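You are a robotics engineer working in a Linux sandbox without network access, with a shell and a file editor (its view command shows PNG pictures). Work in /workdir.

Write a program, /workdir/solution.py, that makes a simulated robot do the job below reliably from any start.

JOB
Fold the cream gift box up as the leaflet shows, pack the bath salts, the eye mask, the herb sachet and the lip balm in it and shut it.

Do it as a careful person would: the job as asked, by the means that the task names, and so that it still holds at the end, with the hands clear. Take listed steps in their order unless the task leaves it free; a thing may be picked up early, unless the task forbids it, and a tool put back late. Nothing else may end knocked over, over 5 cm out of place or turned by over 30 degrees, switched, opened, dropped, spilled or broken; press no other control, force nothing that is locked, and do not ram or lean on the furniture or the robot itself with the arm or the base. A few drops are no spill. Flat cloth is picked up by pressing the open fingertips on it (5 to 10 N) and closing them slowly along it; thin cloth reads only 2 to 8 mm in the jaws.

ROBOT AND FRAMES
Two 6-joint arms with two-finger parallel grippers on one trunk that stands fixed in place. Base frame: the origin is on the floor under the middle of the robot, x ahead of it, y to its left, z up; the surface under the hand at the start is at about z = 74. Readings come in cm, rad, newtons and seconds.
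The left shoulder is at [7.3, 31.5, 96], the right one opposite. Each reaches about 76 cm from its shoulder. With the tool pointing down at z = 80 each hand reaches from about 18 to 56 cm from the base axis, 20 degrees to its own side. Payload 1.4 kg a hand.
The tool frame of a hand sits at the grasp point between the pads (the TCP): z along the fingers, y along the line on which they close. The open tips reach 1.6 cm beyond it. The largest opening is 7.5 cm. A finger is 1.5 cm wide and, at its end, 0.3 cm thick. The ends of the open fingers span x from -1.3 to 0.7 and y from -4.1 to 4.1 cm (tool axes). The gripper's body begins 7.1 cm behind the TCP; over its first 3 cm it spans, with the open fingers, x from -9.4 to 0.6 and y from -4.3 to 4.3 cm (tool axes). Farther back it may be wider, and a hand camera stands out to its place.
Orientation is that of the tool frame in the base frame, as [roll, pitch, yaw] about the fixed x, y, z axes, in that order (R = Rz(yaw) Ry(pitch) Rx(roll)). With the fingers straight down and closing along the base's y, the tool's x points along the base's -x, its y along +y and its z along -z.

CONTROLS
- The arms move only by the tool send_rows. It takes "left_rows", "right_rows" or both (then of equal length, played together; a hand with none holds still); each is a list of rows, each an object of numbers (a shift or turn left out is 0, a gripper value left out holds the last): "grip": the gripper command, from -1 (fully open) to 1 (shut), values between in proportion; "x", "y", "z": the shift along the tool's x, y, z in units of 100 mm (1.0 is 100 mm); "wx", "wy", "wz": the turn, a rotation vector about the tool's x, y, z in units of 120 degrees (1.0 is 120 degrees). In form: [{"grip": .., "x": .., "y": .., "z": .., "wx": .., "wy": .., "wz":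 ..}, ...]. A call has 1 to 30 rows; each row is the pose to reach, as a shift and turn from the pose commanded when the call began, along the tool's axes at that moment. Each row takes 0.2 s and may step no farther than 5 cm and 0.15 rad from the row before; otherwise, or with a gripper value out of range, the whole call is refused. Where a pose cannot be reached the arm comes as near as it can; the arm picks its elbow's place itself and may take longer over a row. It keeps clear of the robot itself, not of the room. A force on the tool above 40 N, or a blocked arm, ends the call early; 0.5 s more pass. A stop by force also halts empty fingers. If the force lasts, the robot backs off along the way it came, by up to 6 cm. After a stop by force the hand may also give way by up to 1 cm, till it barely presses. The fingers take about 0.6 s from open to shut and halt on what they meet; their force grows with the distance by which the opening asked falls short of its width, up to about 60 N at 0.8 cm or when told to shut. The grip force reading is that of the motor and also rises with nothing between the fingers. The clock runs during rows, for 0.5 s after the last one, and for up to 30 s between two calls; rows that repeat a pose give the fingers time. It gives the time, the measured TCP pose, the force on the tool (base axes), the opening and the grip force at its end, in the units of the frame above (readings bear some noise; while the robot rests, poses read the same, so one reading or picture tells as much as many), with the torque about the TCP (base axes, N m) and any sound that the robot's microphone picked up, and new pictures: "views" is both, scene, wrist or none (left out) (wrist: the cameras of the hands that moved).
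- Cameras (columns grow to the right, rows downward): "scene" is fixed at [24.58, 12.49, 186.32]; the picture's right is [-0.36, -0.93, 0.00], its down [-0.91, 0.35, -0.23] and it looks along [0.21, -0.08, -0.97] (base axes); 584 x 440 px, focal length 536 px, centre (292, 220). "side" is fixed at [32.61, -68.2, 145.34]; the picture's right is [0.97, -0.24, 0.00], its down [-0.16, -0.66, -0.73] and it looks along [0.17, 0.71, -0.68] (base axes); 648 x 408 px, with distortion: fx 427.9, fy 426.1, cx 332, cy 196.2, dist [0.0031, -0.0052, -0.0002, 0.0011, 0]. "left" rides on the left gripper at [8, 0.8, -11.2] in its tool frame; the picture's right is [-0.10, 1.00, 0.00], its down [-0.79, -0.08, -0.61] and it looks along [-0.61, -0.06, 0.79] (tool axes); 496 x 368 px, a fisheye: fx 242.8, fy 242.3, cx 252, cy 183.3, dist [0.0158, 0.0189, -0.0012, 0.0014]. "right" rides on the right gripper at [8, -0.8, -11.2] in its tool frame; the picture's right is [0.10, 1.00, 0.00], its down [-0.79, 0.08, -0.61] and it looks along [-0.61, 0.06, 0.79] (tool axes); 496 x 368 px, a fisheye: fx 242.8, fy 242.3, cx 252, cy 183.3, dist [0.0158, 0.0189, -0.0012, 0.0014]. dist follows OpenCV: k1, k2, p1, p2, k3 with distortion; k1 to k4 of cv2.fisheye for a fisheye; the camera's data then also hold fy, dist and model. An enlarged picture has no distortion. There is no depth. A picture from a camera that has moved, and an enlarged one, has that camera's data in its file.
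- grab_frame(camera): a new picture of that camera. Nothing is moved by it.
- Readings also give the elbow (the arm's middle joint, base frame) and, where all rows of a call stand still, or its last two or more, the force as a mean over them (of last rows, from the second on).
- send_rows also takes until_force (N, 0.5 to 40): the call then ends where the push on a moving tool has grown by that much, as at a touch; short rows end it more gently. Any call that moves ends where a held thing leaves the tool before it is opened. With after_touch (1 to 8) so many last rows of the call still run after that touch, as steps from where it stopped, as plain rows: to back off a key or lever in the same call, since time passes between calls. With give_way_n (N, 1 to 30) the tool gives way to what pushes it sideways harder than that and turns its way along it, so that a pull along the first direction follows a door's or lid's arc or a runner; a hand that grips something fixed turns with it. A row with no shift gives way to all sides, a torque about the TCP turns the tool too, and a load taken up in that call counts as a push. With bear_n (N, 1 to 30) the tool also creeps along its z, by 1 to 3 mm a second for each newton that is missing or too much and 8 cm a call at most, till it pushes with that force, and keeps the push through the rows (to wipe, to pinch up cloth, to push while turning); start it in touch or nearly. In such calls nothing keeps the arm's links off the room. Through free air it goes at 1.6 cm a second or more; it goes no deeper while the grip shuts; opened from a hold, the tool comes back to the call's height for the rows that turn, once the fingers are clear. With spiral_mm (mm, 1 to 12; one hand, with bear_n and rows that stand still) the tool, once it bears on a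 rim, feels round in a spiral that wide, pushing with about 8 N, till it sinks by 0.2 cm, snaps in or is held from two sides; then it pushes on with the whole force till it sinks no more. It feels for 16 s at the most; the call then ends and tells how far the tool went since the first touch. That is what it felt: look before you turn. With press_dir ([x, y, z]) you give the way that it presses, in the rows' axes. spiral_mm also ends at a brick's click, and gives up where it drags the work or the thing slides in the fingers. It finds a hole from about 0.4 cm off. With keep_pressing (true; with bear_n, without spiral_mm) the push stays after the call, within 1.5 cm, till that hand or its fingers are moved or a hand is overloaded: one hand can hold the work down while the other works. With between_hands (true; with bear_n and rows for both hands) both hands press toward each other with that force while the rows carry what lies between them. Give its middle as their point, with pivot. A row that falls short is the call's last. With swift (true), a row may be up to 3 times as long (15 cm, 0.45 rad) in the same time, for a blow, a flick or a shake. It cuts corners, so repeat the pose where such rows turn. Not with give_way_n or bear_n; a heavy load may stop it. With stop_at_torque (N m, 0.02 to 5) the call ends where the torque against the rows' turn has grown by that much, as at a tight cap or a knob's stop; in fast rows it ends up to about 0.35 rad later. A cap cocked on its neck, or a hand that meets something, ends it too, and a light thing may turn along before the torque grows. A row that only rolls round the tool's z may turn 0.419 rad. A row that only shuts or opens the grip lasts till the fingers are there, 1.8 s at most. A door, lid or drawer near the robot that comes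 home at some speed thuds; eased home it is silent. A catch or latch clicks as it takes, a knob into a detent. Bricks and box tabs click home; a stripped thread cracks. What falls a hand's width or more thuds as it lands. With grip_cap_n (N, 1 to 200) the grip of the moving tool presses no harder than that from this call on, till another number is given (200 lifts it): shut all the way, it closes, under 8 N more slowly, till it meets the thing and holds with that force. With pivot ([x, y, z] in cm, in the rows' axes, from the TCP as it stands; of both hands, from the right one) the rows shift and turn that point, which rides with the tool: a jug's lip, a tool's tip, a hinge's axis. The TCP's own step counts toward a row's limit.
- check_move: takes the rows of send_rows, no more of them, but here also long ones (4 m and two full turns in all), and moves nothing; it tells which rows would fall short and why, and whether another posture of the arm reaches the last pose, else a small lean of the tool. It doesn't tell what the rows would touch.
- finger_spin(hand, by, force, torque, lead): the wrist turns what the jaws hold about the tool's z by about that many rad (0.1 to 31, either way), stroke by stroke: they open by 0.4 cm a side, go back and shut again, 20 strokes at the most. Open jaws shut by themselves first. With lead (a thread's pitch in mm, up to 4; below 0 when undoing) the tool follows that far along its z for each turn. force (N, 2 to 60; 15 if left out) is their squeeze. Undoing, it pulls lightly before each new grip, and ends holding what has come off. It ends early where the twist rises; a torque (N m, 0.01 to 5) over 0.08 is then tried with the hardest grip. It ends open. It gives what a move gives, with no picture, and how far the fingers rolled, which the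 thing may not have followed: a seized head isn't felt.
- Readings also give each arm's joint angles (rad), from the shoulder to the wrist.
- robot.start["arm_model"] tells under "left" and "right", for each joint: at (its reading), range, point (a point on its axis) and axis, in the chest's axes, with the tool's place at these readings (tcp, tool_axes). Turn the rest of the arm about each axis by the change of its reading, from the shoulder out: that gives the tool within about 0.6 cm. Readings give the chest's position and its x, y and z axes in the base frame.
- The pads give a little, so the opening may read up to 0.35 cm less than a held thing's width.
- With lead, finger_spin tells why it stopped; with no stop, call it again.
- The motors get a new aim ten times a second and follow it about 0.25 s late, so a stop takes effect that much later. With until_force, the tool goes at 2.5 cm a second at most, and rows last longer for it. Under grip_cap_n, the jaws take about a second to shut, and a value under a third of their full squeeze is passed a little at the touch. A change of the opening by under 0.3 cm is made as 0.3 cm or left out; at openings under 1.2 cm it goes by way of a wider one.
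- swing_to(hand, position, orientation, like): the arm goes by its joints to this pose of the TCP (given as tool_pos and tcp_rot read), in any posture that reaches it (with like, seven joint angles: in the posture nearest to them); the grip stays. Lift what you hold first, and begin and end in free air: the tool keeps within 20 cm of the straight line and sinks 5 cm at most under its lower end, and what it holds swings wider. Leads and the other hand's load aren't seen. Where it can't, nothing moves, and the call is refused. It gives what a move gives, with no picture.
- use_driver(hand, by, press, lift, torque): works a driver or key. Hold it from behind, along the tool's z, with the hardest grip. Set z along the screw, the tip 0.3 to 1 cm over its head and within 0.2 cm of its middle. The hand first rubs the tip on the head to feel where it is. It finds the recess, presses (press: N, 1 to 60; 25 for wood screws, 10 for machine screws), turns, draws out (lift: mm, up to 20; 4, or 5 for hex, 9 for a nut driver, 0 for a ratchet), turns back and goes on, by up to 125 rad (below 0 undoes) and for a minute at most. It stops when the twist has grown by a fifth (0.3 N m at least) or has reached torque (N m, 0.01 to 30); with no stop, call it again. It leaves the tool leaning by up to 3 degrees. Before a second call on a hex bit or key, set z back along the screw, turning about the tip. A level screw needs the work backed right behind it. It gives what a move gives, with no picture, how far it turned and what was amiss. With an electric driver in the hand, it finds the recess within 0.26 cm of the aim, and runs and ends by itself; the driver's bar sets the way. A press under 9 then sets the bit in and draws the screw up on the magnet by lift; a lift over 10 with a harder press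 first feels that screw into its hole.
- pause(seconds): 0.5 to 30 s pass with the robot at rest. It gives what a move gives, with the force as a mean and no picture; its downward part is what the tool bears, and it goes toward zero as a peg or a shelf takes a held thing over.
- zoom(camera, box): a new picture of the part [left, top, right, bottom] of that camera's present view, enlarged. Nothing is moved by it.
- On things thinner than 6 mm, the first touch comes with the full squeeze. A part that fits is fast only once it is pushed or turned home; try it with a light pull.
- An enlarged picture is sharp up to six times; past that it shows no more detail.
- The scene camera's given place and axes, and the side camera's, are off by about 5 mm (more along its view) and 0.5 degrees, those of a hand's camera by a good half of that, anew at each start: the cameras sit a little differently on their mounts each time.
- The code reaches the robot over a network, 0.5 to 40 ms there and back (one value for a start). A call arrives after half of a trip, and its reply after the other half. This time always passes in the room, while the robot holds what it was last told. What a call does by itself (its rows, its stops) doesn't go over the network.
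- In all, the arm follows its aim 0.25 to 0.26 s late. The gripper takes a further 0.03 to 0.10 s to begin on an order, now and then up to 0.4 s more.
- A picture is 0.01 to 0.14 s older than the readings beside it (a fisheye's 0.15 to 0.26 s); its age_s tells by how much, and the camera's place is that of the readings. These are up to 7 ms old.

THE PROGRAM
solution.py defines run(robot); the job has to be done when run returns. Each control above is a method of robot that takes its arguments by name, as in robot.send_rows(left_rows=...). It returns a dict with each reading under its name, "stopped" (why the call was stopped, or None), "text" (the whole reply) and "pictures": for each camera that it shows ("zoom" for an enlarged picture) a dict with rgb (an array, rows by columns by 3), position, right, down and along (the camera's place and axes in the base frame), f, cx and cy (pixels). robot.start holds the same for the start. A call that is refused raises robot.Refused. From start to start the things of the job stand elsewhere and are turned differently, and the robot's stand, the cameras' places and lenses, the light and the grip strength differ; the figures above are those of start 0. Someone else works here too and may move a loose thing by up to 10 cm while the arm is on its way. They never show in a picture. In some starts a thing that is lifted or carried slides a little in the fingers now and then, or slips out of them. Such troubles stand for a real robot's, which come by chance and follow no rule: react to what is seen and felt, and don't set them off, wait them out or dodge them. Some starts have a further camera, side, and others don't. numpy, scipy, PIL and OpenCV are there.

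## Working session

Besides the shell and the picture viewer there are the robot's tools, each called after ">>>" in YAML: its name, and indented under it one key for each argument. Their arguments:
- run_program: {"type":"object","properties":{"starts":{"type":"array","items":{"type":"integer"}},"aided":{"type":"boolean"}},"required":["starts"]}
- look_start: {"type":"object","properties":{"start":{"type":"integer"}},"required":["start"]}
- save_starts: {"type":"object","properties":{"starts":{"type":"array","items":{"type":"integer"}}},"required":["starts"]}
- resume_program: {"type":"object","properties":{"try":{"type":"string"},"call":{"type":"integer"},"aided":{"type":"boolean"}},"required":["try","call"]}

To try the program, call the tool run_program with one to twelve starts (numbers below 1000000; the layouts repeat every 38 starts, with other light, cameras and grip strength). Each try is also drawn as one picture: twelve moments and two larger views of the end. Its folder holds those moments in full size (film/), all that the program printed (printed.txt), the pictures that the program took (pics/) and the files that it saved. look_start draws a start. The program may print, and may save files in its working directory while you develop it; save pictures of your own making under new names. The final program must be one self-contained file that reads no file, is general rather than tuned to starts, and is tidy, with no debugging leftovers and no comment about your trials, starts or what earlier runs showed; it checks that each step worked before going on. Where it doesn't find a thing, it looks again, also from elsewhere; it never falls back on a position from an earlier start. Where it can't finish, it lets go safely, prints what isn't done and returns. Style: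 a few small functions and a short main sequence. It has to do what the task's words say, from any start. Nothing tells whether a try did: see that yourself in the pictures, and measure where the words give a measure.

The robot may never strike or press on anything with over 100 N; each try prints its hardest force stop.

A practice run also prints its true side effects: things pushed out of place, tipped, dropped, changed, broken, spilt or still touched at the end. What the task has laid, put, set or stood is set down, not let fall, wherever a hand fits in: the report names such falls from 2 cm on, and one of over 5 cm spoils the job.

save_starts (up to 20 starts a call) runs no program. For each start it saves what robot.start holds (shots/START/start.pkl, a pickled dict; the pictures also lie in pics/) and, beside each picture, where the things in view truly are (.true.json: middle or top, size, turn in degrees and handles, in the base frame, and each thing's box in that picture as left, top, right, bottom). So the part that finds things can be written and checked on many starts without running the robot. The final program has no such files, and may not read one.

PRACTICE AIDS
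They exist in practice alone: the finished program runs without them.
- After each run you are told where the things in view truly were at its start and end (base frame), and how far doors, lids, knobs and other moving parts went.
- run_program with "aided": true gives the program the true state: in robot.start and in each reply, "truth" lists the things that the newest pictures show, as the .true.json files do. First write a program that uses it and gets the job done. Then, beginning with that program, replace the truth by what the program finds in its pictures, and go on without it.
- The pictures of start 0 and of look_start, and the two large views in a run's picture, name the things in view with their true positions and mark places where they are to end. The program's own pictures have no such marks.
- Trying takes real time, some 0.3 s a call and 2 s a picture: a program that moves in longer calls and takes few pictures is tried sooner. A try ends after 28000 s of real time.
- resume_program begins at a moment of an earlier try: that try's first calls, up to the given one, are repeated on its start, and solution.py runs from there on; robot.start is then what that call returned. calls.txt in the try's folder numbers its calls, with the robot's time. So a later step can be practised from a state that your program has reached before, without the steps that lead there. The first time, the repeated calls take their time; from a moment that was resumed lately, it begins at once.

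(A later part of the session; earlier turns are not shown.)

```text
== shut 903 t=1552
== home 903 t=1552

start 396: the program ran to its end; ended at 1251 s after 748 calls; force stops 0; side effects: none; picture: runs/103_start396/film.png
truly, at the start (base frame, cm): cream gift box middle [45.7, -14.6, 74.1], turned 173.0 degrees; bath salts middle [65.8, 10.7, 76.2], turned 49.0 degrees; cream gift box inside top [45.6, -14.8, 74.3], turned 173.0 degrees; eye mask middle [60.7, 16.2, 76.1], turned 44.0 degrees; herb sachet middle [49.8, 26.8, 76.1], turned 43.0 degrees; lip balm middle [54.9, 21.3, 76.2], turned 50.0 degrees; cream gift box right front ear middle [35.8, -3.0, 74.1], turned to -0.0 degrees (shut 90.0, open 0.0); cream gift box right side middle [34.6, -13.4, 74.1], turned to -0.0 degrees (shut 90.0, open 0.0); cream gift box front wall middle [46.8, -4.3, 74.1], turned to -0.0 degrees (shut 90.0, open 0.0); cream gift box right back ear middle [33.5, -23.6, 74.1], turned to 0.0 degrees (shut 90.0, open 0.0); cream gift box wall top middle [47.2, -1.6, 74.1], turned to -0.0 degrees (shut 90.0, open 0.0); cream gift box inner wall middle [47.5, 1.2, 74.1], turned to 0.0 degrees (shut 90.0, open 0.0); gift board middle [57.7, 18.6, 74.6], turned 46.0 degrees; cream gift box back wall middle [44.5, -25.0, 74.1], turned to -0.0 degrees (shut 90.0, open 0.0); cream gift box right lid wing middle [33.3, -33.9, 74.1], turned to 0.0 degrees (shut 90.0, open 0.0); cream gift box left front ear middle [57.9, -5.5, 74.1], turned to -0.0 degrees (shut 90.0, open 0.0)
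truly, at the end (base frame, cm): cream gift box middle [43.8, -6.4, 74.1], turned 143.0 degrees; bath salts middle [48.4, -6.5, 75.3], turned -38.0 degrees; cream gift box inside top [43.7, -6.6, 74.3], turned 143.0 degrees; eye mask middle [43.9, -11.4, 75.2], turned -39.0 degrees; herb sachet middle [42.2, -1.5, 75.2], turned -37.0 degrees; lip balm middle [38.5, -7.2, 75.3], turned -37.0 degrees; cream gift box left back ear middle [43.9, -16.1, 76.6], turned to 89.4 degrees (shut 90.0, open 0.0); cream gift box back wall middle [39.0, -12.8, 76.6], turned to 87.6 degrees (shut 90.0, open 0.0); cream gift box right back ear middle [34.5, -8.9, 76.6], turned to 89.5 degrees (shut 90.0, open 0.0); cream gift box lid middle [43.4, -7.0, 78.7], turned to 95.0 degrees (shut 90.0, open 0.0); cream gift box left lid wing middle [50.1, -11.8, 76.8], turned to 88.7 degrees (shut 90.0, open 0.0); cream gift box left side middle [50.7, -11.7, 76.6], turned to 89.7 degrees (shut 90.0, open 0.0)
truly, parts that move: cream gift box right front ear turns from 90 (shut) to 0 (open) degrees: -0 at the start, -5.5 to 152 on the way, 89.6 at the end; cream gift box right side turns from 90 (shut) to 0 (open) degrees: -0 at the start, -0.3 to 137.2 on the way, 89.7 at the end; cream gift box front wall turns from 90 (shut) to 0 (open) degrees: -0 at the start, -6.7 to 90.5 on the way, 89.4 at the end; cream gift box right back ear turns from 90 (shut) to 0 (open) degrees: 0 at the start, -5.5 to 151.8 on the way, 89.5 at the end; cream gift box wall top turns from 90 (shut) to 0 (open) degrees: -0 at the start, -0.3 to 89.5 on the way, 88.1 at the end; cream gift box inner wall turns from 90 (shut) to 0 (open) degrees: 0 at the start, 0 to 130.2 on the way, 91.1 at the end; cream gift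 box back wall turns from 90 (shut) to 0 (open) degrees: -0 at the start, -1.6 to 90.5 on the way, 87.6 at the end; cream gift box right lid wing turns from 90 (shut) to 0 (open) degrees: 0 at the start, 0 to 146.7 on the way, 87.9 at the end
== survey 0 t=0
== ready 29 t=49
== sides 154 t=230
== ears 263 t=451
Taking it up again: a move was stopped: row 1 (row 1: the arm would meet the other arm; short by 0.7 cm and 0.07 rad)
== up 326 t=551
== front 398 t=664
== back 451 t=765
== lid 526 t=915
== check 526 t=915
== pack 649 t=1086
== shut 729 t=1207
== home 747 t=1251

start 402: the program ran to its end; ended at 1268 s after 720 calls; force stops 0; side effects: none; picture: runs/103_start402/film.png
truly, at the start (base frame, cm): cream gift box middle [43.4, -2.5, 74.1], turned 170.0 degrees; bath salts middle [50.8, 22.8, 76.2], turned 41.0 degrees; cream gift box inside top [43.4, -2.7, 74.3], turned 170.0 degrees; eye mask middle [46.4, 29.0, 76.1], turned 36.0 degrees; herb sachet middle [37.1, 41.0, 76.1], turned 35.0 degrees; lip balm middle [41.5, 34.8, 76.2], turned 42.0 degrees; cream gift box right side middle [32.5, -0.6, 74.1], turned to 0.0 degrees (shut 90.0, open 0.0); cream gift box right back ear middle [30.7, -10.8, 74.1], turned to 0.0 degrees (shut 90.0, open 0.0); cream gift box right front ear middle [34.3, 9.7, 74.1], turned to -0.0 degrees (shut 90.0, open 0.0); cream gift box back wall middle [41.6, -12.8, 74.1], turned to -0.0 degrees (shut 90.0, open 0.0); cream gift box front wall middle [45.2, 7.7, 74.1], turned to -0.0 degrees (shut 90.0, open 0.0); gift board middle [43.8, 31.8, 74.6], turned 38.0 degrees; cream gift box right lid wing middle [29.9, -21.0, 74.1], turned to 0.0 degrees (shut 90.0, open 0.0); cream gift box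 wall top middle [45.7, 10.4, 74.1], turned to -0.0 degrees (shut 90.0, open 0.0); cream gift box inner wall middle [46.2, 13.1, 74.1], turned to 0.0 degrees (shut 90.0, open 0.0); cream gift box lid middle [39.9, -22.5, 74.1], turned to 0.0 degrees (shut 90.0, open 0.0)
truly, at the end (base frame, cm): cream gift box middle [43.0, -8.3, 74.1], turned 144.0 degrees; bath salts middle [41.4, -3.5, 75.3], turned -36.0 degrees; cream gift box inside top [42.9, -8.5, 74.3], turned 144.0 degrees; eye mask middle [43.5, -13.3, 75.2], turned -38.0 degrees; herb sachet middle [37.4, -8.9, 75.2], turned -36.0 degrees; lip balm middle [47.3, -8.4, 75.3], turned -36.0 degrees; gift board middle [43.8, 31.8, 74.6], turned 38.0 degrees; cream gift box left back ear middle [43.3, -18.0, 76.6], turned to 89.6 degrees (shut 90.0, open 0.0); cream gift box back wall middle [38.3, -14.9, 76.6], turned to 87.6 degrees (shut 90.0, open 0.0); cream gift box right back ear middle [33.7, -11.1, 76.6], turned to 89.7 degrees (shut 90.0, open 0.0); cream gift box lid middle [42.5, -8.9, 78.7], turned to 95.0 degrees (shut 90.0, open 0.0); cream gift box left lid wing middle [49.4, -13.5, 76.8], turned to 88.6 degrees (shut 90.0, open 0.0); cream gift box left side middle [50.0, -13.4, 76.6], turned to 89.7 degrees (shut 90.0, open 0.0); cream gift box right lid wing middle [36.0, -3.9, 76.8], turned to 88.5 degrees (shut 90.0, open 0.0)
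truly, parts that move: cream gift box right side turns from 90 (shut) to 0 (open) degrees: 0 at the start, 0 to 138.6 on the way, 89.7 at the end; cream gift box right back ear turns from 90 (shut) to 0 (open) degrees: 0 at the start, -8.4 to 147.4 on the way, 89.7 at the end; cream gift box right front ear turns from 90 (shut) to 0 (open) degrees: -0 at the start, -8.5 to 149.6 on the way, 89.6 at the end; cream gift box back wall turns from 90 (shut) to 0 (open) degrees: -0 at the start, -1.5 to 90.5 on the way, 87.6 at the end; cream gift box front wall turns from 90 (shut) to 0 (open) degrees: -0 at the start, -4.1 to 90.6 on the way, 89.7 at the end; cream gift box right lid wing turns from 90 (shut) to 0 (open) degrees: 0 at the start, 0 to 152.8 on the way, 88.5 at the end; cream gift box wall top turns from 90 (shut) to 0 (open) degrees: -0 at the start, -0.2 to 81.7 on the way, 72.8 at the end; cream gift box inner wall turns from 90 (shut) to 0 (open) degrees: 0 at the start, 0 to 123.1 on the way, 106 at the end
== survey 0 t=0
== ready 29 t=50
== sides 154 t=238
== ears 271 t=487
== up 337 t=621
== front 393 t=714
== back 463 t=849
== lid 535 t=1000
== check 535 t=1000
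== pack 645 t=1153
== shut 720 t=1268
== home 720 t=1268

start 405: the program ran to its end; ended at 1284 s after 753 calls; force stops 0; side effects: none; picture: runs/103_start405/film.png
truly, at the start (base frame, cm): cream gift box middle [38.9, -16.6, 74.1], turned 156.0 degrees; bath salts middle [46.3, 12.8, 76.2], turned 64.0 degrees; cream gift box inside top [38.8, -16.7, 74.3], turned 156.0 degrees; eye mask middle [39.9, 16.9, 76.1], turned 59.0 degrees; herb sachet middle [26.7, 24.3, 76.1], turned 58.0 degrees; lip balm middle [33.1, 20.3, 76.2], turned 65.0 degrees; cream gift box right side middle [28.7, -12.1, 74.1], turned to 0.0 degrees (shut 90.0, open 0.0); cream gift box right front ear middle [33.0, -2.5, 74.1], turned to -0.0 degrees (shut 90.0, open 0.0); cream gift box front wall middle [43.1, -7.1, 74.1], turned to -0.0 degrees (shut 90.0, open 0.0); cream gift box wall top middle [44.2, -4.5, 74.1], turned to -0.0 degrees (shut 90.0, open 0.0); cream gift box right back ear middle [24.6, -21.5, 74.1], turned to 0.0 degrees (shut 90.0, open 0.0); cream gift box inner wall middle [45.3, -2.0, 74.1], turned to 0.0 degrees (shut 90.0, open 0.0); cream gift box back wall middle [34.7, -26.1, 74.1], turned to -0.0 degrees (shut 90.0, open 0.0); gift board middle [36.4, 18.4, 74.6], turned 61.0 degrees; cream gift box left side middle [49.1, -21.1, 74.1], turned to 0.0 degrees (shut 90.0, open 0.0); cream gift box left front ear middle [53.3, -11.5, 74.1], turned to -0.0 degrees (shut 90.0, open 0.0)
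truly, at the end (base frame, cm): cream gift box middle [43.2, -6.5, 74.1], turned 143.0 degrees; bath salts middle [43.8, -12.1, 75.3], turned -38.0 degrees; cream gift box inside top [43.1, -6.7, 74.3], turned 143.0 degrees; eye mask middle [37.5, -7.4, 75.2], turned -38.0 degrees; herb sachet middle [41.8, -1.9, 75.2], turned -38.0 degrees; lip balm middle [47.7, -6.8, 75.3], turned 143.0 degrees; gift board middle [36.4, 18.4, 74.6], turned 61.0 degrees; cream gift box left back ear middle [43.3, -16.2, 76.7], turned to 89.4 degrees (shut 90.0, open 0.0); cream gift box back wall middle [38.3, -12.9, 76.6], turned to 87.1 degrees (shut 90.0, open 0.0); cream gift box right back ear middle [33.8, -9.0, 76.7], turned to 89.4 degrees (shut 90.0, open 0.0); cream gift box lid middle [42.7, -7.2, 79.6], turned to 88.9 degrees (shut 90.0, open 0.0); cream gift box left lid wing middle [49.6, -11.8, 77.7], turned to 88.8 degrees (shut 90.0, open 0.0); cream gift box left side middle [50.1, -11.8, 76.6], turned to 88.8 degrees (shut 90.0, open 0.0)
truly, parts that move: cream gift box right side turns from 90 (shut) to 0 (open) degrees: 0 at the start, 0 to 138.2 on the way, 88.8 at the end; cream gift box right front ear turns from 90 (shut) to 0 (open) degrees: -0 at the start, -7.7 to 154.5 on the way, 89.6 at the end; cream gift box front wall turns from 90 (shut) to 0 (open) degrees: -0 at the start, -2 to 90.6 on the way, 89.7 at the end; cream gift box wall top turns from 90 (shut) to 0 (open) degrees: -0 at the start, -0.3 to 82.7 on the way, 72.4 at the end; cream gift box right back ear turns from 90 (shut) to 0 (open) degrees: 0 at the start, -7.7 to 154.9 on the way, 89.4 at the end; cream gift box inner wall turns from 90 (shut) to 0 (open) degrees: 0 at the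 start, 0 to 123.9 on the way, 106.5 at the end; cream gift box back wall turns from 90 (shut) to 0 (open) degrees: -0 at the start, -1.7 to 90.5 on the way, 87.1 at the end; cream gift box left side turns from 90 (shut) to 0 (open) degrees: 0 at the start, 0 to 135.6 on the way, 88.8 at the end
== survey 0 t=0
== ready 29 t=49
== sides 148 t=231
== ears 286 t=508
== up 340 t=599
== front 412 t=713
== back 480 t=846
== lid 556 t=996
== check 556 t=996
== pack 675 t=1166
== shut 753 t=1284
== home 753 t=1284

start 406: the program ran to its end; ended at 1533 s after 906 calls; force stops 0; side effects: gift box on the floor; gift salts on the floor; gift balm on the floor; picture: runs/103_start406/film.png
truly, at the start (base frame, cm): cream gift box middle [51.0, -20.1, 74.1], turned 146.0 degrees; bath salts middle [60.3, 7.8, 76.2], turned 44.0 degrees; cream gift box inside top [50.9, -20.2, 74.3], turned 146.0 degrees; eye mask middle [55.5, 13.7, 76.1], turned 39.0 degrees; herb sachet middle [45.5, 25.1, 76.1], turned 38.0 degrees; lip balm middle [50.2, 19.2, 76.2], turned 45.0 degrees; cream gift box right back ear middle [36.0, -22.3, 74.1], turned to 0.0 degrees (shut 90.0, open 0.0); cream gift box right side middle [41.8, -13.8, 74.1], turned to 0.0 degrees (shut 90.0, open 0.0); cream gift box right lid wing middle [31.0, -31.3, 74.1], turned to 0.0 degrees (shut 90.0, open 0.0); cream gift box back wall middle [45.1, -28.6, 74.1], turned to -0.0 degrees (shut 90.0, open 0.0); cream gift box right front ear middle [47.8, -5.1, 74.1], turned to -0.0 degrees (shut 90.0, open 0.0); cream gift box lid middle [39.5, -36.7, 74.1], turned to -0.0 degrees (shut 90.0, open 0.0); cream gift box front wall middle [56.9, -11.5, 74.1], turned to -0.0 degrees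 (shut 90.0, open 0.0); cream gift box lid flap middle [34.2, -44.5, 74.1], turned to 0.0 degrees (shut 90.0, open 0.0); cream gift box wall top middle [58.4, -9.2, 74.1], turned to -0.0 degrees (shut 90.0, open 0.0); cream gift box inner wall middle [60.0, -6.9, 74.1], turned to -0.0 degrees (shut 90.0, open 0.0)
truly, at the end (base frame, cm): cream gift box middle [43.8, -30.2, 0.8], turned 8.0 degrees; bath salts middle [27.2, -4.5, 1.0], turned -105.0 degrees; cream gift box inside top [43.8, -30.1, 0.9], turned 8.0 degrees; eye mask middle [17.4, -5.2, 5.5], turned 74.0 degrees; herb sachet middle [38.4, -17.3, 2.0], turned 138.0 degrees; lip balm middle [22.1, -22.6, 1.0], turned 34.0 degrees; gift board middle [52.8, 16.2, 74.6], turned 41.0 degrees
truly, parts that move: cream gift box right back ear turns from 90 (shut) to 0 (open) degrees: 0 at the start, -6.1 to 147.5 on the way, 85.6 at the end; cream gift box right side turns from 90 (shut) to 0 (open) degrees: 0 at the start, -3.4 to 137.5 on the way, 79.9 at the end; cream gift box right lid wing turns from 90 (shut) to 0 (open) degrees: 0 at the start, 0 to 153.1 on the way, 88.3 at the end; cream gift box back wall turns from 90 (shut) to 0 (open) degrees: -0 at the start, -2.9 to 75.8 on the way, 6.7 at the end; cream gift box right front ear turns from 90 (shut) to 0 (open) degrees: -0 at the start, -6.1 to 155.1 on the way, 89.7 at the end; cream gift box lid turns from 90 (shut) to 0 (open) degrees: -0 at the start, -1.1 to 57.4 on the way, 24.6 at the end; cream gift box front wall turns from 90 (shut) to 0 (open) degrees: -0 at the start, -0 to 90.6 on the way, 40.5 at the end; cream gift box lid flap turns from 90 (shut) to 0 (open) degrees: 0 at the start, 0 to 116.3 on the way, 66.2 at the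 end
== survey 0 t=0
== ready 29 t=46
== sides 171 t=241
== ears 309 t=514
== up 375 t=630
== front 439 t=730
== back 535 t=908
== lid 606 t=1066
== check 606 t=1066
== pack 734 t=1258
Taking it up again: the hands find no room for it
Taking it up again: the hands find no room for it
Taking it up again: the box has been moved
== shut 906 t=1533
== home 906 t=1533

start 407: the program ran to its end; ended at 1322 s after 756 calls; force stops 0; side effects: none; picture: runs/103_start407/film.png
truly, at the start (base frame, cm): cream gift box middle [35.2, -18.2, 74.1], turned 172.0 degrees; bath salts middle [32.5, 29.2, 76.2], turned -164.0 degrees; cream gift box inside top [35.2, -18.4, 74.3], turned 172.0 degrees; eye mask middle [33.8, 21.7, 76.1], turned -169.0 degrees; herb sachet middle [37.3, 6.9, 76.1], turned -170.0 degrees; lip balm middle [35.9, 14.4, 76.2], turned -163.0 degrees; gift board middle [35.1, 18.1, 74.6], turned -167.0 degrees; cream gift box right front ear middle [25.7, -6.3, 74.1], turned to -0.0 degrees (shut 90.0, open 0.0); cream gift box right side middle [24.2, -16.7, 74.1], turned to 0.0 degrees (shut 90.0, open 0.0); cream gift box front wall middle [36.7, -8.0, 74.1], turned to -0.0 degrees (shut 90.0, open 0.0); cream gift box wall top middle [37.1, -5.2, 74.1], turned to -0.0 degrees (shut 90.0, open 0.0); cream gift box inner wall middle [37.4, -2.5, 74.1], turned to 0.0 degrees (shut 90.0, open 0.0); cream gift box right back ear middle [22.8, -26.9, 74.1], turned to 0.0 degrees (shut 90.0, open 0.0); cream gift box left front ear middle [47.7, -9.4, 74.1], turned to -0.0 degrees (shut 90.0, open 0.0); cream gift box back wall middle [33.7, -28.5, 74.1], turned to -0.0 degrees (shut 90.0, open 0.0); cream gift box left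 side middle [46.2, -19.8, 74.1], turned to 0.0 degrees (shut 90.0, open 0.0)
truly, at the end (base frame, cm): cream gift box middle [42.2, -12.2, 74.1], turned 143.0 degrees; bath salts middle [40.9, -7.7, 75.3], turned 144.0 degrees; cream gift box inside top [42.1, -12.4, 74.3], turned 143.0 degrees; eye mask middle [37.0, -13.2, 75.2], turned 144.0 degrees; herb sachet middle [46.6, -12.2, 75.2], turned 143.0 degrees; lip balm middle [42.6, -17.9, 75.3], turned 143.0 degrees; cream gift box back wall middle [37.5, -18.7, 76.6], turned to 87.6 degrees (shut 90.0, open 0.0); cream gift box left back ear middle [42.4, -21.9, 76.6], turned to 89.4 degrees (shut 90.0, open 0.0); gift board middle [35.1, 18.1, 74.6], turned -167.0 degrees; cream gift box right back ear middle [33.0, -14.8, 76.6], turned to 89.4 degrees (shut 90.0, open 0.0); cream gift box lid middle [41.8, -12.8, 78.7], turned to 95.0 degrees (shut 90.0, open 0.0); cream gift box left lid wing middle [48.6, -17.5, 76.8], turned to 88.6 degrees (shut 90.0, open 0.0); cream gift box left side middle [49.2, -17.4, 76.6], turned to 89.7 degrees (shut 90.0, open 0.0); cream gift box right lid wing middle [35.3, -7.7, 76.8], turned to 88.2 degrees (shut 90.0, open 0.0); cream gift box right side middle [35.3, -7.1, 76.6], turned to 89.7 degrees (shut 90.0, open 0.0)
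truly, parts that move: cream gift box right front ear turns from 90 (shut) to 0 (open) degrees: -0 at the start, -9.7 to 150.9 on the way, 89.6 at the end; cream gift box right side turns from 90 (shut) to 0 (open) degrees: 0 at the start, 0 to 139.2 on the way, 89.7 at the end; cream gift box front wall turns from 90 (shut) to 0 (open) degrees: -0 at the start, -7.4 to 91.8 on the way, 89.4 at the end; cream gift box wall top turns from 90 (shut) to 0 (open) degrees: -0 at the start, -0.2 to 86.1 on the way, 85.8 at the end; cream gift box inner wall turns from 90 (shut) to 0 (open) degrees: 0 at the start, 0 to 129 on the way, 93.3 at the end; cream gift box right back ear turns from 90 (shut) to 0 (open) degrees: 0 at the start, -9.6 to 151.1 on the way, 89.4 at the end; cream gift box left front ear turns from 90 (shut) to 0 (open) degrees: -0 at the start, -10.2 to 134.7 on the way, 89.6 at the end; cream gift box back wall turns from 90 (shut) to 0 (open) degrees: -0 at the start, -1.7 to 90.5 on the way, 87.6 at the end
== survey 0 t=0
== ready 29 t=50
Taking it up again: a move was stopped: row 2 (row 2: the arm would meet the other arm; short by 0.8 cm and 0.017 rad)
== sides 182 t=291
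== ears 293 t=520
== up 362 t=652
== front 430 t=757
== back 496 t=888
== lid 569 t=1046
== check 569 t=1046
== pack 680 t=1201
== shut 756 t=1322
== home 756 t=1322

start 408: the program ran to its end; ended at 1444 s after 802 calls; force stops 0; side effects: none; picture: runs/103_start408/film.png
truly, at the start (base frame, cm): cream gift box middle [47.2, -3.9, 74.1], turned 174.0 degrees; bath salts middle [41.8, 20.5, 76.2], turned -20.0 degrees; cream gift box inside top [47.2, -4.1, 74.3], turned 174.0 degrees; eye mask middle [45.2, 27.3, 76.1], turned -25.0 degrees; herb sachet middle [51.2, 41.3, 76.1], turned -26.0 degrees; lip balm middle [47.8, 34.5, 76.2], turned -19.0 degrees; gift board middle [46.3, 31.0, 74.6], turned -23.0 degrees; cream gift box right side middle [36.1, -2.8, 74.1], turned to 0.0 degrees (shut 90.0, open 0.0); cream gift box right back ear middle [35.1, -13.1, 74.1], turned to 0.0 degrees (shut 90.0, open 0.0); cream gift box right front ear middle [37.1, 7.6, 74.1], turned to -0.0 degrees (shut 90.0, open 0.0); cream gift box right lid wing middle [35.2, -23.4, 74.1], turned to 0.0 degrees (shut 90.0, open 0.0); cream gift box back wall middle [46.2, -14.2, 74.1], turned to -0.0 degrees (shut 90.0, open 0.0); cream gift box inner wall middle [48.7, 11.9, 74.1], turned to 0.0 degrees (shut 90.0, open 0.0); cream gift box front wall middle [48.2, 6.4, 74.1], turned to -0.0 degrees (shut 90.0, open 0.0); cream gift box wall top middle [48.4, 9.2, 74.1], turned to -0.0 degrees (shut 90.0, open 0.0); cream gift box lid middle [45.2, -24.0, 74.1], turned to 0.0 degrees (shut 90.0, open 0.0)
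truly, at the end (base frame, cm): cream gift box middle [44.1, -6.9, 74.1], turned 142.0 degrees; bath salts middle [48.4, -6.8, 75.3], turned -38.0 degrees; cream gift box inside top [44.0, -7.1, 74.3], turned 142.0 degrees; eye mask middle [38.2, -7.5, 75.2], turned -37.0 degrees; herb sachet middle [42.7, -2.5, 75.2], turned -38.0 degrees; lip balm middle [45.0, -12.3, 75.3], turned -38.0 degrees; gift board middle [46.3, 31.0, 74.6], turned -23.0 degrees; cream gift box left back ear middle [44.2, -16.5, 76.6], turned to 89.4 degrees (shut 90.0, open 0.0); cream gift box back wall middle [39.2, -13.3, 76.6], turned to 87.6 degrees (shut 90.0, open 0.0); cream gift box right back ear middle [34.8, -9.3, 76.6], turned to 89.4 degrees (shut 90.0, open 0.0); cream gift box lid middle [43.7, -7.5, 78.7], turned to 95.0 degrees (shut 90.0, open 0.0); cream gift box left lid wing middle [50.4, -12.3, 76.8], turned to 88.5 degrees (shut 90.0, open 0.0); cream gift box left side middle [51.0, -12.2, 76.6], turned to 89.7 degrees (shut 90.0, open 0.0)
truly, parts that move: cream gift box right side turns from 90 (shut) to 0 (open) degrees: 0 at the start, 0 to 138 on the way, 89.7 at the end; cream gift box right back ear turns from 90 (shut) to 0 (open) degrees: 0 at the start, -7.1 to 147.6 on the way, 89.4 at the end; cream gift box right front ear turns from 90 (shut) to 0 (open) degrees: -0 at the start, -7.2 to 150.7 on the way, 89.6 at the end; cream gift box right lid wing turns from 90 (shut) to 0 (open) degrees: 0 at the start, 0 to 152.6 on the way, 88.2 at the end; cream gift box back wall turns from 90 (shut) to 0 (open) degrees: -0 at the start, -1.7 to 90.5 on the way, 87.6 at the end; cream gift box inner wall turns from 90 (shut) to 0 (open) degrees: 0 at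 the start, 0 to 122.5 on the way, 97.7 at the end; cream gift box front wall turns from 90 (shut) to 0 (open) degrees: -0 at the start, -7.3 to 90.6 on the way, 89.5 at the end; cream gift box wall top turns from 90 (shut) to 0 (open) degrees: -0 at the start, -0.2 to 82.2 on the way, 81.4 at the end
== survey 0 t=0
== ready 29 t=49
== sides 153 t=240
== ears 269 t=487
== up 338 t=614
== front 400 t=710
== back 466 t=841
== lid 537 t=990
== check 537 t=990
== pack 638 t=1126
== shut 712 t=1239
Taking it up again: the lid doesn't go home
Taking it up again: the lid doesn't go home
Taking it up again: the lid doesn't go home
TROUBLE the lid doesn't go home
== trouble 802 t=1444

start 409: the program ran to its end; ended at 1239 s after 730 calls; force stops 0; side effects: none; picture: runs/103_start409/film.png
truly, at the start (base frame, cm): cream gift box middle [35.6, -18.7, 74.1], turned -175.0 degrees; bath salts middle [34.0, 14.2, 76.2], turned -88.0 degrees; cream gift box inside top [35.6, -18.8, 74.3], turned -175.0 degrees; eye mask middle [41.6, 13.7, 76.1], turned -93.0 degrees; herb sachet middle [56.8, 13.5, 76.1], turned -94.0 degrees; lip balm middle [49.2, 14.0, 76.2], turned -87.0 degrees; cream gift box right front ear middle [23.6, -9.2, 74.1], turned to -0.0 degrees (shut 90.0, open 0.0); cream gift box front wall middle [34.7, -8.3, 74.1], turned to -0.0 degrees (shut 90.0, open 0.0); cream gift box right side middle [24.5, -19.6, 74.1], turned to -0.0 degrees (shut 90.0, open 0.0); cream gift box wall top middle [34.5, -5.6, 74.1], turned to -0.0 degrees (shut 90.0, open 0.0); cream gift box inner wall middle [34.2, -2.8, 74.1], turned to 0.0 degrees (shut 90.0, open 0.0); cream gift box right back ear middle [25.4, -29.9, 74.1], turned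 to 0.0 degrees (shut 90.0, open 0.0); cream gift box left front ear middle [45.8, -7.3, 74.1], turned to -0.0 degrees (shut 90.0, open 0.0); cream gift box back wall middle [36.5, -29.0, 74.1], turned to -0.0 degrees (shut 90.0, open 0.0); cream gift box left side middle [46.7, -17.7, 74.1], turned to 0.0 degrees (shut 90.0, open 0.0); cream gift box left back ear middle [47.5, -28.0, 74.1], turned to 0.0 degrees (shut 90.0, open 0.0)
truly, at the end (base frame, cm): cream gift box middle [43.3, -7.2, 74.1], turned 142.0 degrees; bath salts middle [47.0, -7.6, 75.3], turned 142.0 degrees; cream gift box inside top [43.2, -7.4, 74.3], turned 142.0 degrees; eye mask middle [37.4, -7.8, 75.2], turned -38.0 degrees; herb sachet middle [41.7, -2.4, 75.2], turned -39.0 degrees; lip balm middle [44.5, -12.9, 75.3], turned -39.0 degrees; cream gift box left back ear middle [43.3, -16.9, 76.6], turned to 89.4 degrees (shut 90.0, open 0.0); cream gift box back wall middle [38.4, -13.6, 76.6], turned to 87.6 degrees (shut 90.0, open 0.0); cream gift box right back ear middle [34.0, -9.6, 76.6], turned to 89.5 degrees (shut 90.0, open 0.0); gift board middle [45.4, 14.0, 74.6], turned -91.0 degrees; cream gift box lid middle [42.8, -7.8, 78.7], turned to 95.0 degrees (shut 90.0, open 0.0); cream gift box left lid wing middle [49.5, -12.7, 76.8], turned to 88.6 degrees (shut 90.0, open 0.0); cream gift box left side middle [50.1, -12.5, 76.6], turned to 89.7 degrees (shut 90.0, open 0.0)
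truly, parts that move: cream gift box right front ear turns from 90 (shut) to 0 (open) degrees: -0 at the start, -5.3 to 149.8 on the way, 89.6 at the end; cream gift box front wall turns from 90 (shut) to 0 (open) degrees: -0 at the start, -1.9 to 90.6 on the way, 89.5 at the end; cream gift box right side turns from 90 (shut) to 0 (open) degrees: -0 at the start, -0 to 137.1 on the way, 89.7 at the end; cream gift box wall top turns from 90 (shut) to 0 (open) degrees: -0 at the start, -0.2 to 81 on the way, 80.7 at the end; cream gift box inner wall turns from 90 (shut) to 0 (open) degrees: 0 at the start, 0 to 123.6 on the way, 98.3 at the end; cream gift box right back ear turns from 90 (shut) to 0 (open) degrees: 0 at the start, -5.3 to 146.1 on the way, 89.5 at the end; cream gift box left front ear turns from 90 (shut) to 0 (open) degrees: -0 at the start, -8.4 to 140.6 on the way, 89.6 at the end; cream gift box back wall turns from 90 (shut) to 0 (open) degrees: -0 at the start, -1.7 to 90.5 on the way, 87.6 at the end
== survey 0 t=0
== ready 29 t=49
== sides 189 t=296
== ears 286 t=500
== up 340 t=591
== front 402 t=688
== back 469 t=811
== lid 542 t=963
== check 542 t=963
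== pack 655 t=1123
== shut 730 t=1239
== home 730 t=1239

start 410: the program ran to its end; ended at 1335 s after 771 calls; force stops 0; side effects: none; picture: runs/103_start410/film.png
truly, at the start (base frame, cm): cream gift box middle [47.5, -8.5, 74.1], turned 164.0 degrees; bath salts middle [53.5, 19.5, 76.2], turned 46.0 degrees; cream gift box inside top [47.5, -8.7, 74.3], turned 164.0 degrees; eye mask middle [48.6, 25.3, 76.1], turned 41.0 degrees; herb sachet middle [38.3, 36.5, 76.1], turned 40.0 degrees; lip balm middle [43.2, 30.7, 76.2], turned 47.0 degrees; cream gift box right side middle [36.8, -5.4, 74.1], turned to 0.0 degrees (shut 90.0, open 0.0); cream gift box right back ear middle [34.0, -15.3, 74.1], turned to 0.0 degrees (shut 90.0, open 0.0); gift board middle [45.8, 27.9, 74.6], turned 43.0 degrees; cream gift box right front ear middle [39.8, 4.7, 74.1], turned to -0.0 degrees (shut 90.0, open 0.0); cream gift box back wall middle [44.6, -18.5, 74.1], turned to -0.0 degrees (shut 90.0, open 0.0); cream gift box right lid wing middle [32.1, -25.4, 74.1], turned to 0.0 degrees (shut 90.0, open 0.0); cream gift box front wall middle [50.4, 1.5, 74.1], turned to -0.0 degrees (shut 90.0, open 0.0); cream gift box lid middle [41.9, -27.9, 74.1], turned to 0.0 degrees (shut 90.0, open 0.0); cream gift box wall top middle [51.2, 4.2, 74.1], turned to -0.0 degrees (shut 90.0, open 0.0); cream gift box inner wall middle [51.9, 6.8, 74.1], turned to 0.0 degrees (shut 90.0, open 0.0)
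truly, at the end (base frame, cm): cream gift box middle [44.9, -6.3, 74.1], turned 142.0 degrees; bath salts middle [48.9, -6.3, 75.3], turned -40.0 degrees; cream gift box inside top [44.8, -6.4, 74.3], turned 142.0 degrees; eye mask middle [39.0, -7.0, 75.2], turned -37.0 degrees; herb sachet middle [43.6, -1.8, 75.2], turned -38.0 degrees; lip balm middle [45.3, -11.6, 75.3], turned -39.0 degrees; gift board middle [45.8, 27.8, 74.6], turned 43.0 degrees; cream gift box left back ear middle [44.9, -15.9, 76.6], turned to 89.4 degrees (shut 90.0, open 0.0); cream gift box back wall middle [39.9, -12.6, 76.6], turned to 87.3 degrees (shut 90.0, open 0.0); cream gift box right back ear middle [35.5, -8.6, 76.6], turned to 89.4 degrees (shut 90.0, open 0.0); cream gift box lid middle [44.4, -6.8, 79.2], turned to 91.7 degrees (shut 90.0, open 0.0); cream gift box left lid wing middle [51.1, -11.6, 77.3], turned to 88.7 degrees (shut 90.0, open 0.0); cream gift box left side middle [51.7, -11.6, 76.6], turned to 89.1 degrees (shut 90.0, open 0.0)
truly, parts that move: cream gift box right side turns from 90 (shut) to 0 (open) degrees: 0 at the start, 0 to 139.9 on the way, 89.1 at the end; cream gift box right back ear turns from 90 (shut) to 0 (open) degrees: 0 at the start, -11.2 to 152.7 on the way, 89.4 at the end; cream gift box right front ear turns from 90 (shut) to 0 (open) degrees: -0 at the start, -11.3 to 150 on the way, 89.6 at the end; cream gift box back wall turns from 90 (shut) to 0 (open) degrees: -0 at the start, -1.7 to 90.5 on the way, 87.3 at the end; cream gift box right lid wing turns from 90 (shut) to 0 (open) degrees: 0 at the start, 0 to 151.7 on the way, 87.7 at the end; cream gift box front wall turns from 90 (shut) to 0 (open) degrees: -0 at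 the start, -7.1 to 90.7 on the way, 89.7 at the end; cream gift box lid turns from 90 (shut) to 0 (open) degrees: 0 at the start, -0.8 to 91.7 on the way, 91.7 at the end; cream gift box wall top turns from 90 (shut) to 0 (open) degrees: -0 at the start, -0.2 to 81.3 on the way, 72.5 at the end
== survey 0 t=0
== ready 29 t=48
== sides 182 t=287
== ears 291 t=518
== up 359 t=646
== front 417 t=743
== back 487 t=869
== lid 562 t=1040
== check 562 t=1040
== pack 691 t=1212
== shut 771 t=1335
== home 771 t=1335

start 412: the program ran to its end; ended at 2110 s after 1316 calls; force stops 0; side effects: none; picture: runs/103_start412/film.png
truly, at the start (base frame, cm): cream gift box middle [41.0, -9.7, 74.1], turned -145.0 degrees; bath salts middle [43.7, 38.2, 76.2], turned -146.0 degrees; cream gift box inside top [41.1, -9.9, 74.3], turned -145.0 degrees; eye mask middle [47.3, 31.5, 76.1], turned -151.0 degrees; herb sachet middle [55.2, 18.5, 76.1], turned -152.0 degrees; lip balm middle [51.6, 25.2, 76.2], turned -145.0 degrees; cream gift box right front ear middle [25.9, -7.4, 74.1], turned to -0.0 degrees (shut 90.0, open 0.0); cream gift box front wall middle [35.1, -1.2, 74.1], turned to -0.0 degrees (shut 90.0, open 0.0); cream gift box wall top middle [33.5, 1.1, 74.1], turned to -0.0 degrees (shut 90.0, open 0.0); cream gift box inner wall middle [31.9, 3.3, 74.1], turned to 0.0 degrees (shut 90.0, open 0.0); cream gift box right side middle [31.9, -16.1, 74.1], turned to 0.0 degrees (shut 90.0, open 0.0); cream gift box left front ear middle [44.1, 5.2, 74.1], turned to -0.0 degrees (shut 90.0, open 0.0); cream gift box right back ear middle [37.8, -24.5, 74.1], turned to 0.0 degrees (shut 90.0, open 0.0); cream gift box back wall middle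 [46.9, -18.2, 74.1], turned to -0.0 degrees (shut 90.0, open 0.0); cream gift box left side middle [50.1, -3.4, 74.1], turned to 0.0 degrees (shut 90.0, open 0.0); cream gift box left back ear middle [56.0, -11.9, 74.1], turned to 0.0 degrees (shut 90.0, open 0.0)
truly, at the end (base frame, cm): cream gift box middle [41.1, -9.1, 74.1], turned 138.0 degrees; bath salts middle [45.7, -9.4, 75.3], turned 138.0 degrees; cream gift box inside top [41.0, -9.3, 74.3], turned 138.0 degrees; eye mask middle [35.9, -9.4, 75.2], turned 137.0 degrees; herb sachet middle [40.5, -4.6, 75.2], turned 138.0 degrees; lip balm middle [50.8, 25.6, 76.7], turned 56.0 degrees; gift board middle [50.0, 28.3, 74.6], turned -148.0 degrees; cream gift box lid flap middle [25.3, -26.5, 86.9], turned to 59.5 degrees (shut 90.0, open 0.0); cream gift box left lid wing middle [35.6, -27.5, 81.7], turned to 89.0 degrees (shut 90.0, open 0.0); cream gift box lid middle [28.8, -22.7, 80.1], turned to 27.8 degrees (shut 90.0, open 0.0); cream gift box right front ear middle [42.0, 0.4, 76.7], turned to 89.6 degrees (shut 90.0, open 0.0); cream gift box front wall middle [46.5, -3.3, 76.6], turned to 89.5 degrees (shut 90.0, open 0.0); cream gift box wall top middle [46.3, -3.5, 79.1], turned to 80.1 degrees (shut 90.0, open 0.0); cream gift box inner wall middle [46.0, -3.8, 76.8], turned to 98.9 degrees (shut 90.0, open 0.0); cream gift box right lid wing middle [23.4, -16.4, 81.7], turned to 89.0 degrees (shut 90.0, open 0.0); cream gift box left front ear middle [50.5, -7.4, 76.7], turned to 89.6 degrees (shut 90.0, open 0.0)
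truly, parts that move: cream gift box right front ear turns from 90 (shut) to 0 (open) degrees: -0 at the start, -6.4 to 152.3 on the way, 89.6 at the end; cream gift box front wall turns from 90 (shut) to 0 (open) degrees: -0 at the start, -9 to 90.6 on the way, 89.5 at the end; cream gift box wall top turns from 90 (shut) to 0 (open) degrees: -0 at the start, -0.3 to 80.2 on the way, 80.1 at the end; cream gift box inner wall turns from 90 (shut) to 0 (open) degrees: 0 at the start, 0 to 123.3 on the way, 98.9 at the end; cream gift box right side turns from 90 (shut) to 0 (open) degrees: 0 at the start, 0 to 137.6 on the way, 88.7 at the end; cream gift box left front ear turns from 90 (shut) to 0 (open) degrees: -0 at the start, -19.6 to 134.3 on the way, 89.6 at the end; cream gift box right back ear turns from 90 (shut) to 0 (open) degrees: 0 at the start, -6.4 to 147.6 on the way, 85.7 at the end; cream gift box back wall turns from 90 (shut) to 0 (open) degrees: -0 at the start, -1.7 to 79 on the way, 13 at the end
== survey 0 t=0
== ready 31 t=55
== sides 151 t=242
== ears 284 t=511
Taking it up again: a move was stopped: row 1 (row 1: the arm would meet the other arm; short by 0.7 cm and 0.07 rad)
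== up 361 t=654
== front 418 t=750
== back 482 t=877
== lid 555 t=1028
== check 555 t=1028
Taking it up again: the gifts don't get into the box
Taking it up again: the gifts don't get into the box
Taking it up again: the gifts don't get into the box
TROUBLE the gifts don't get into the box
== trouble 1315 t=2110
```

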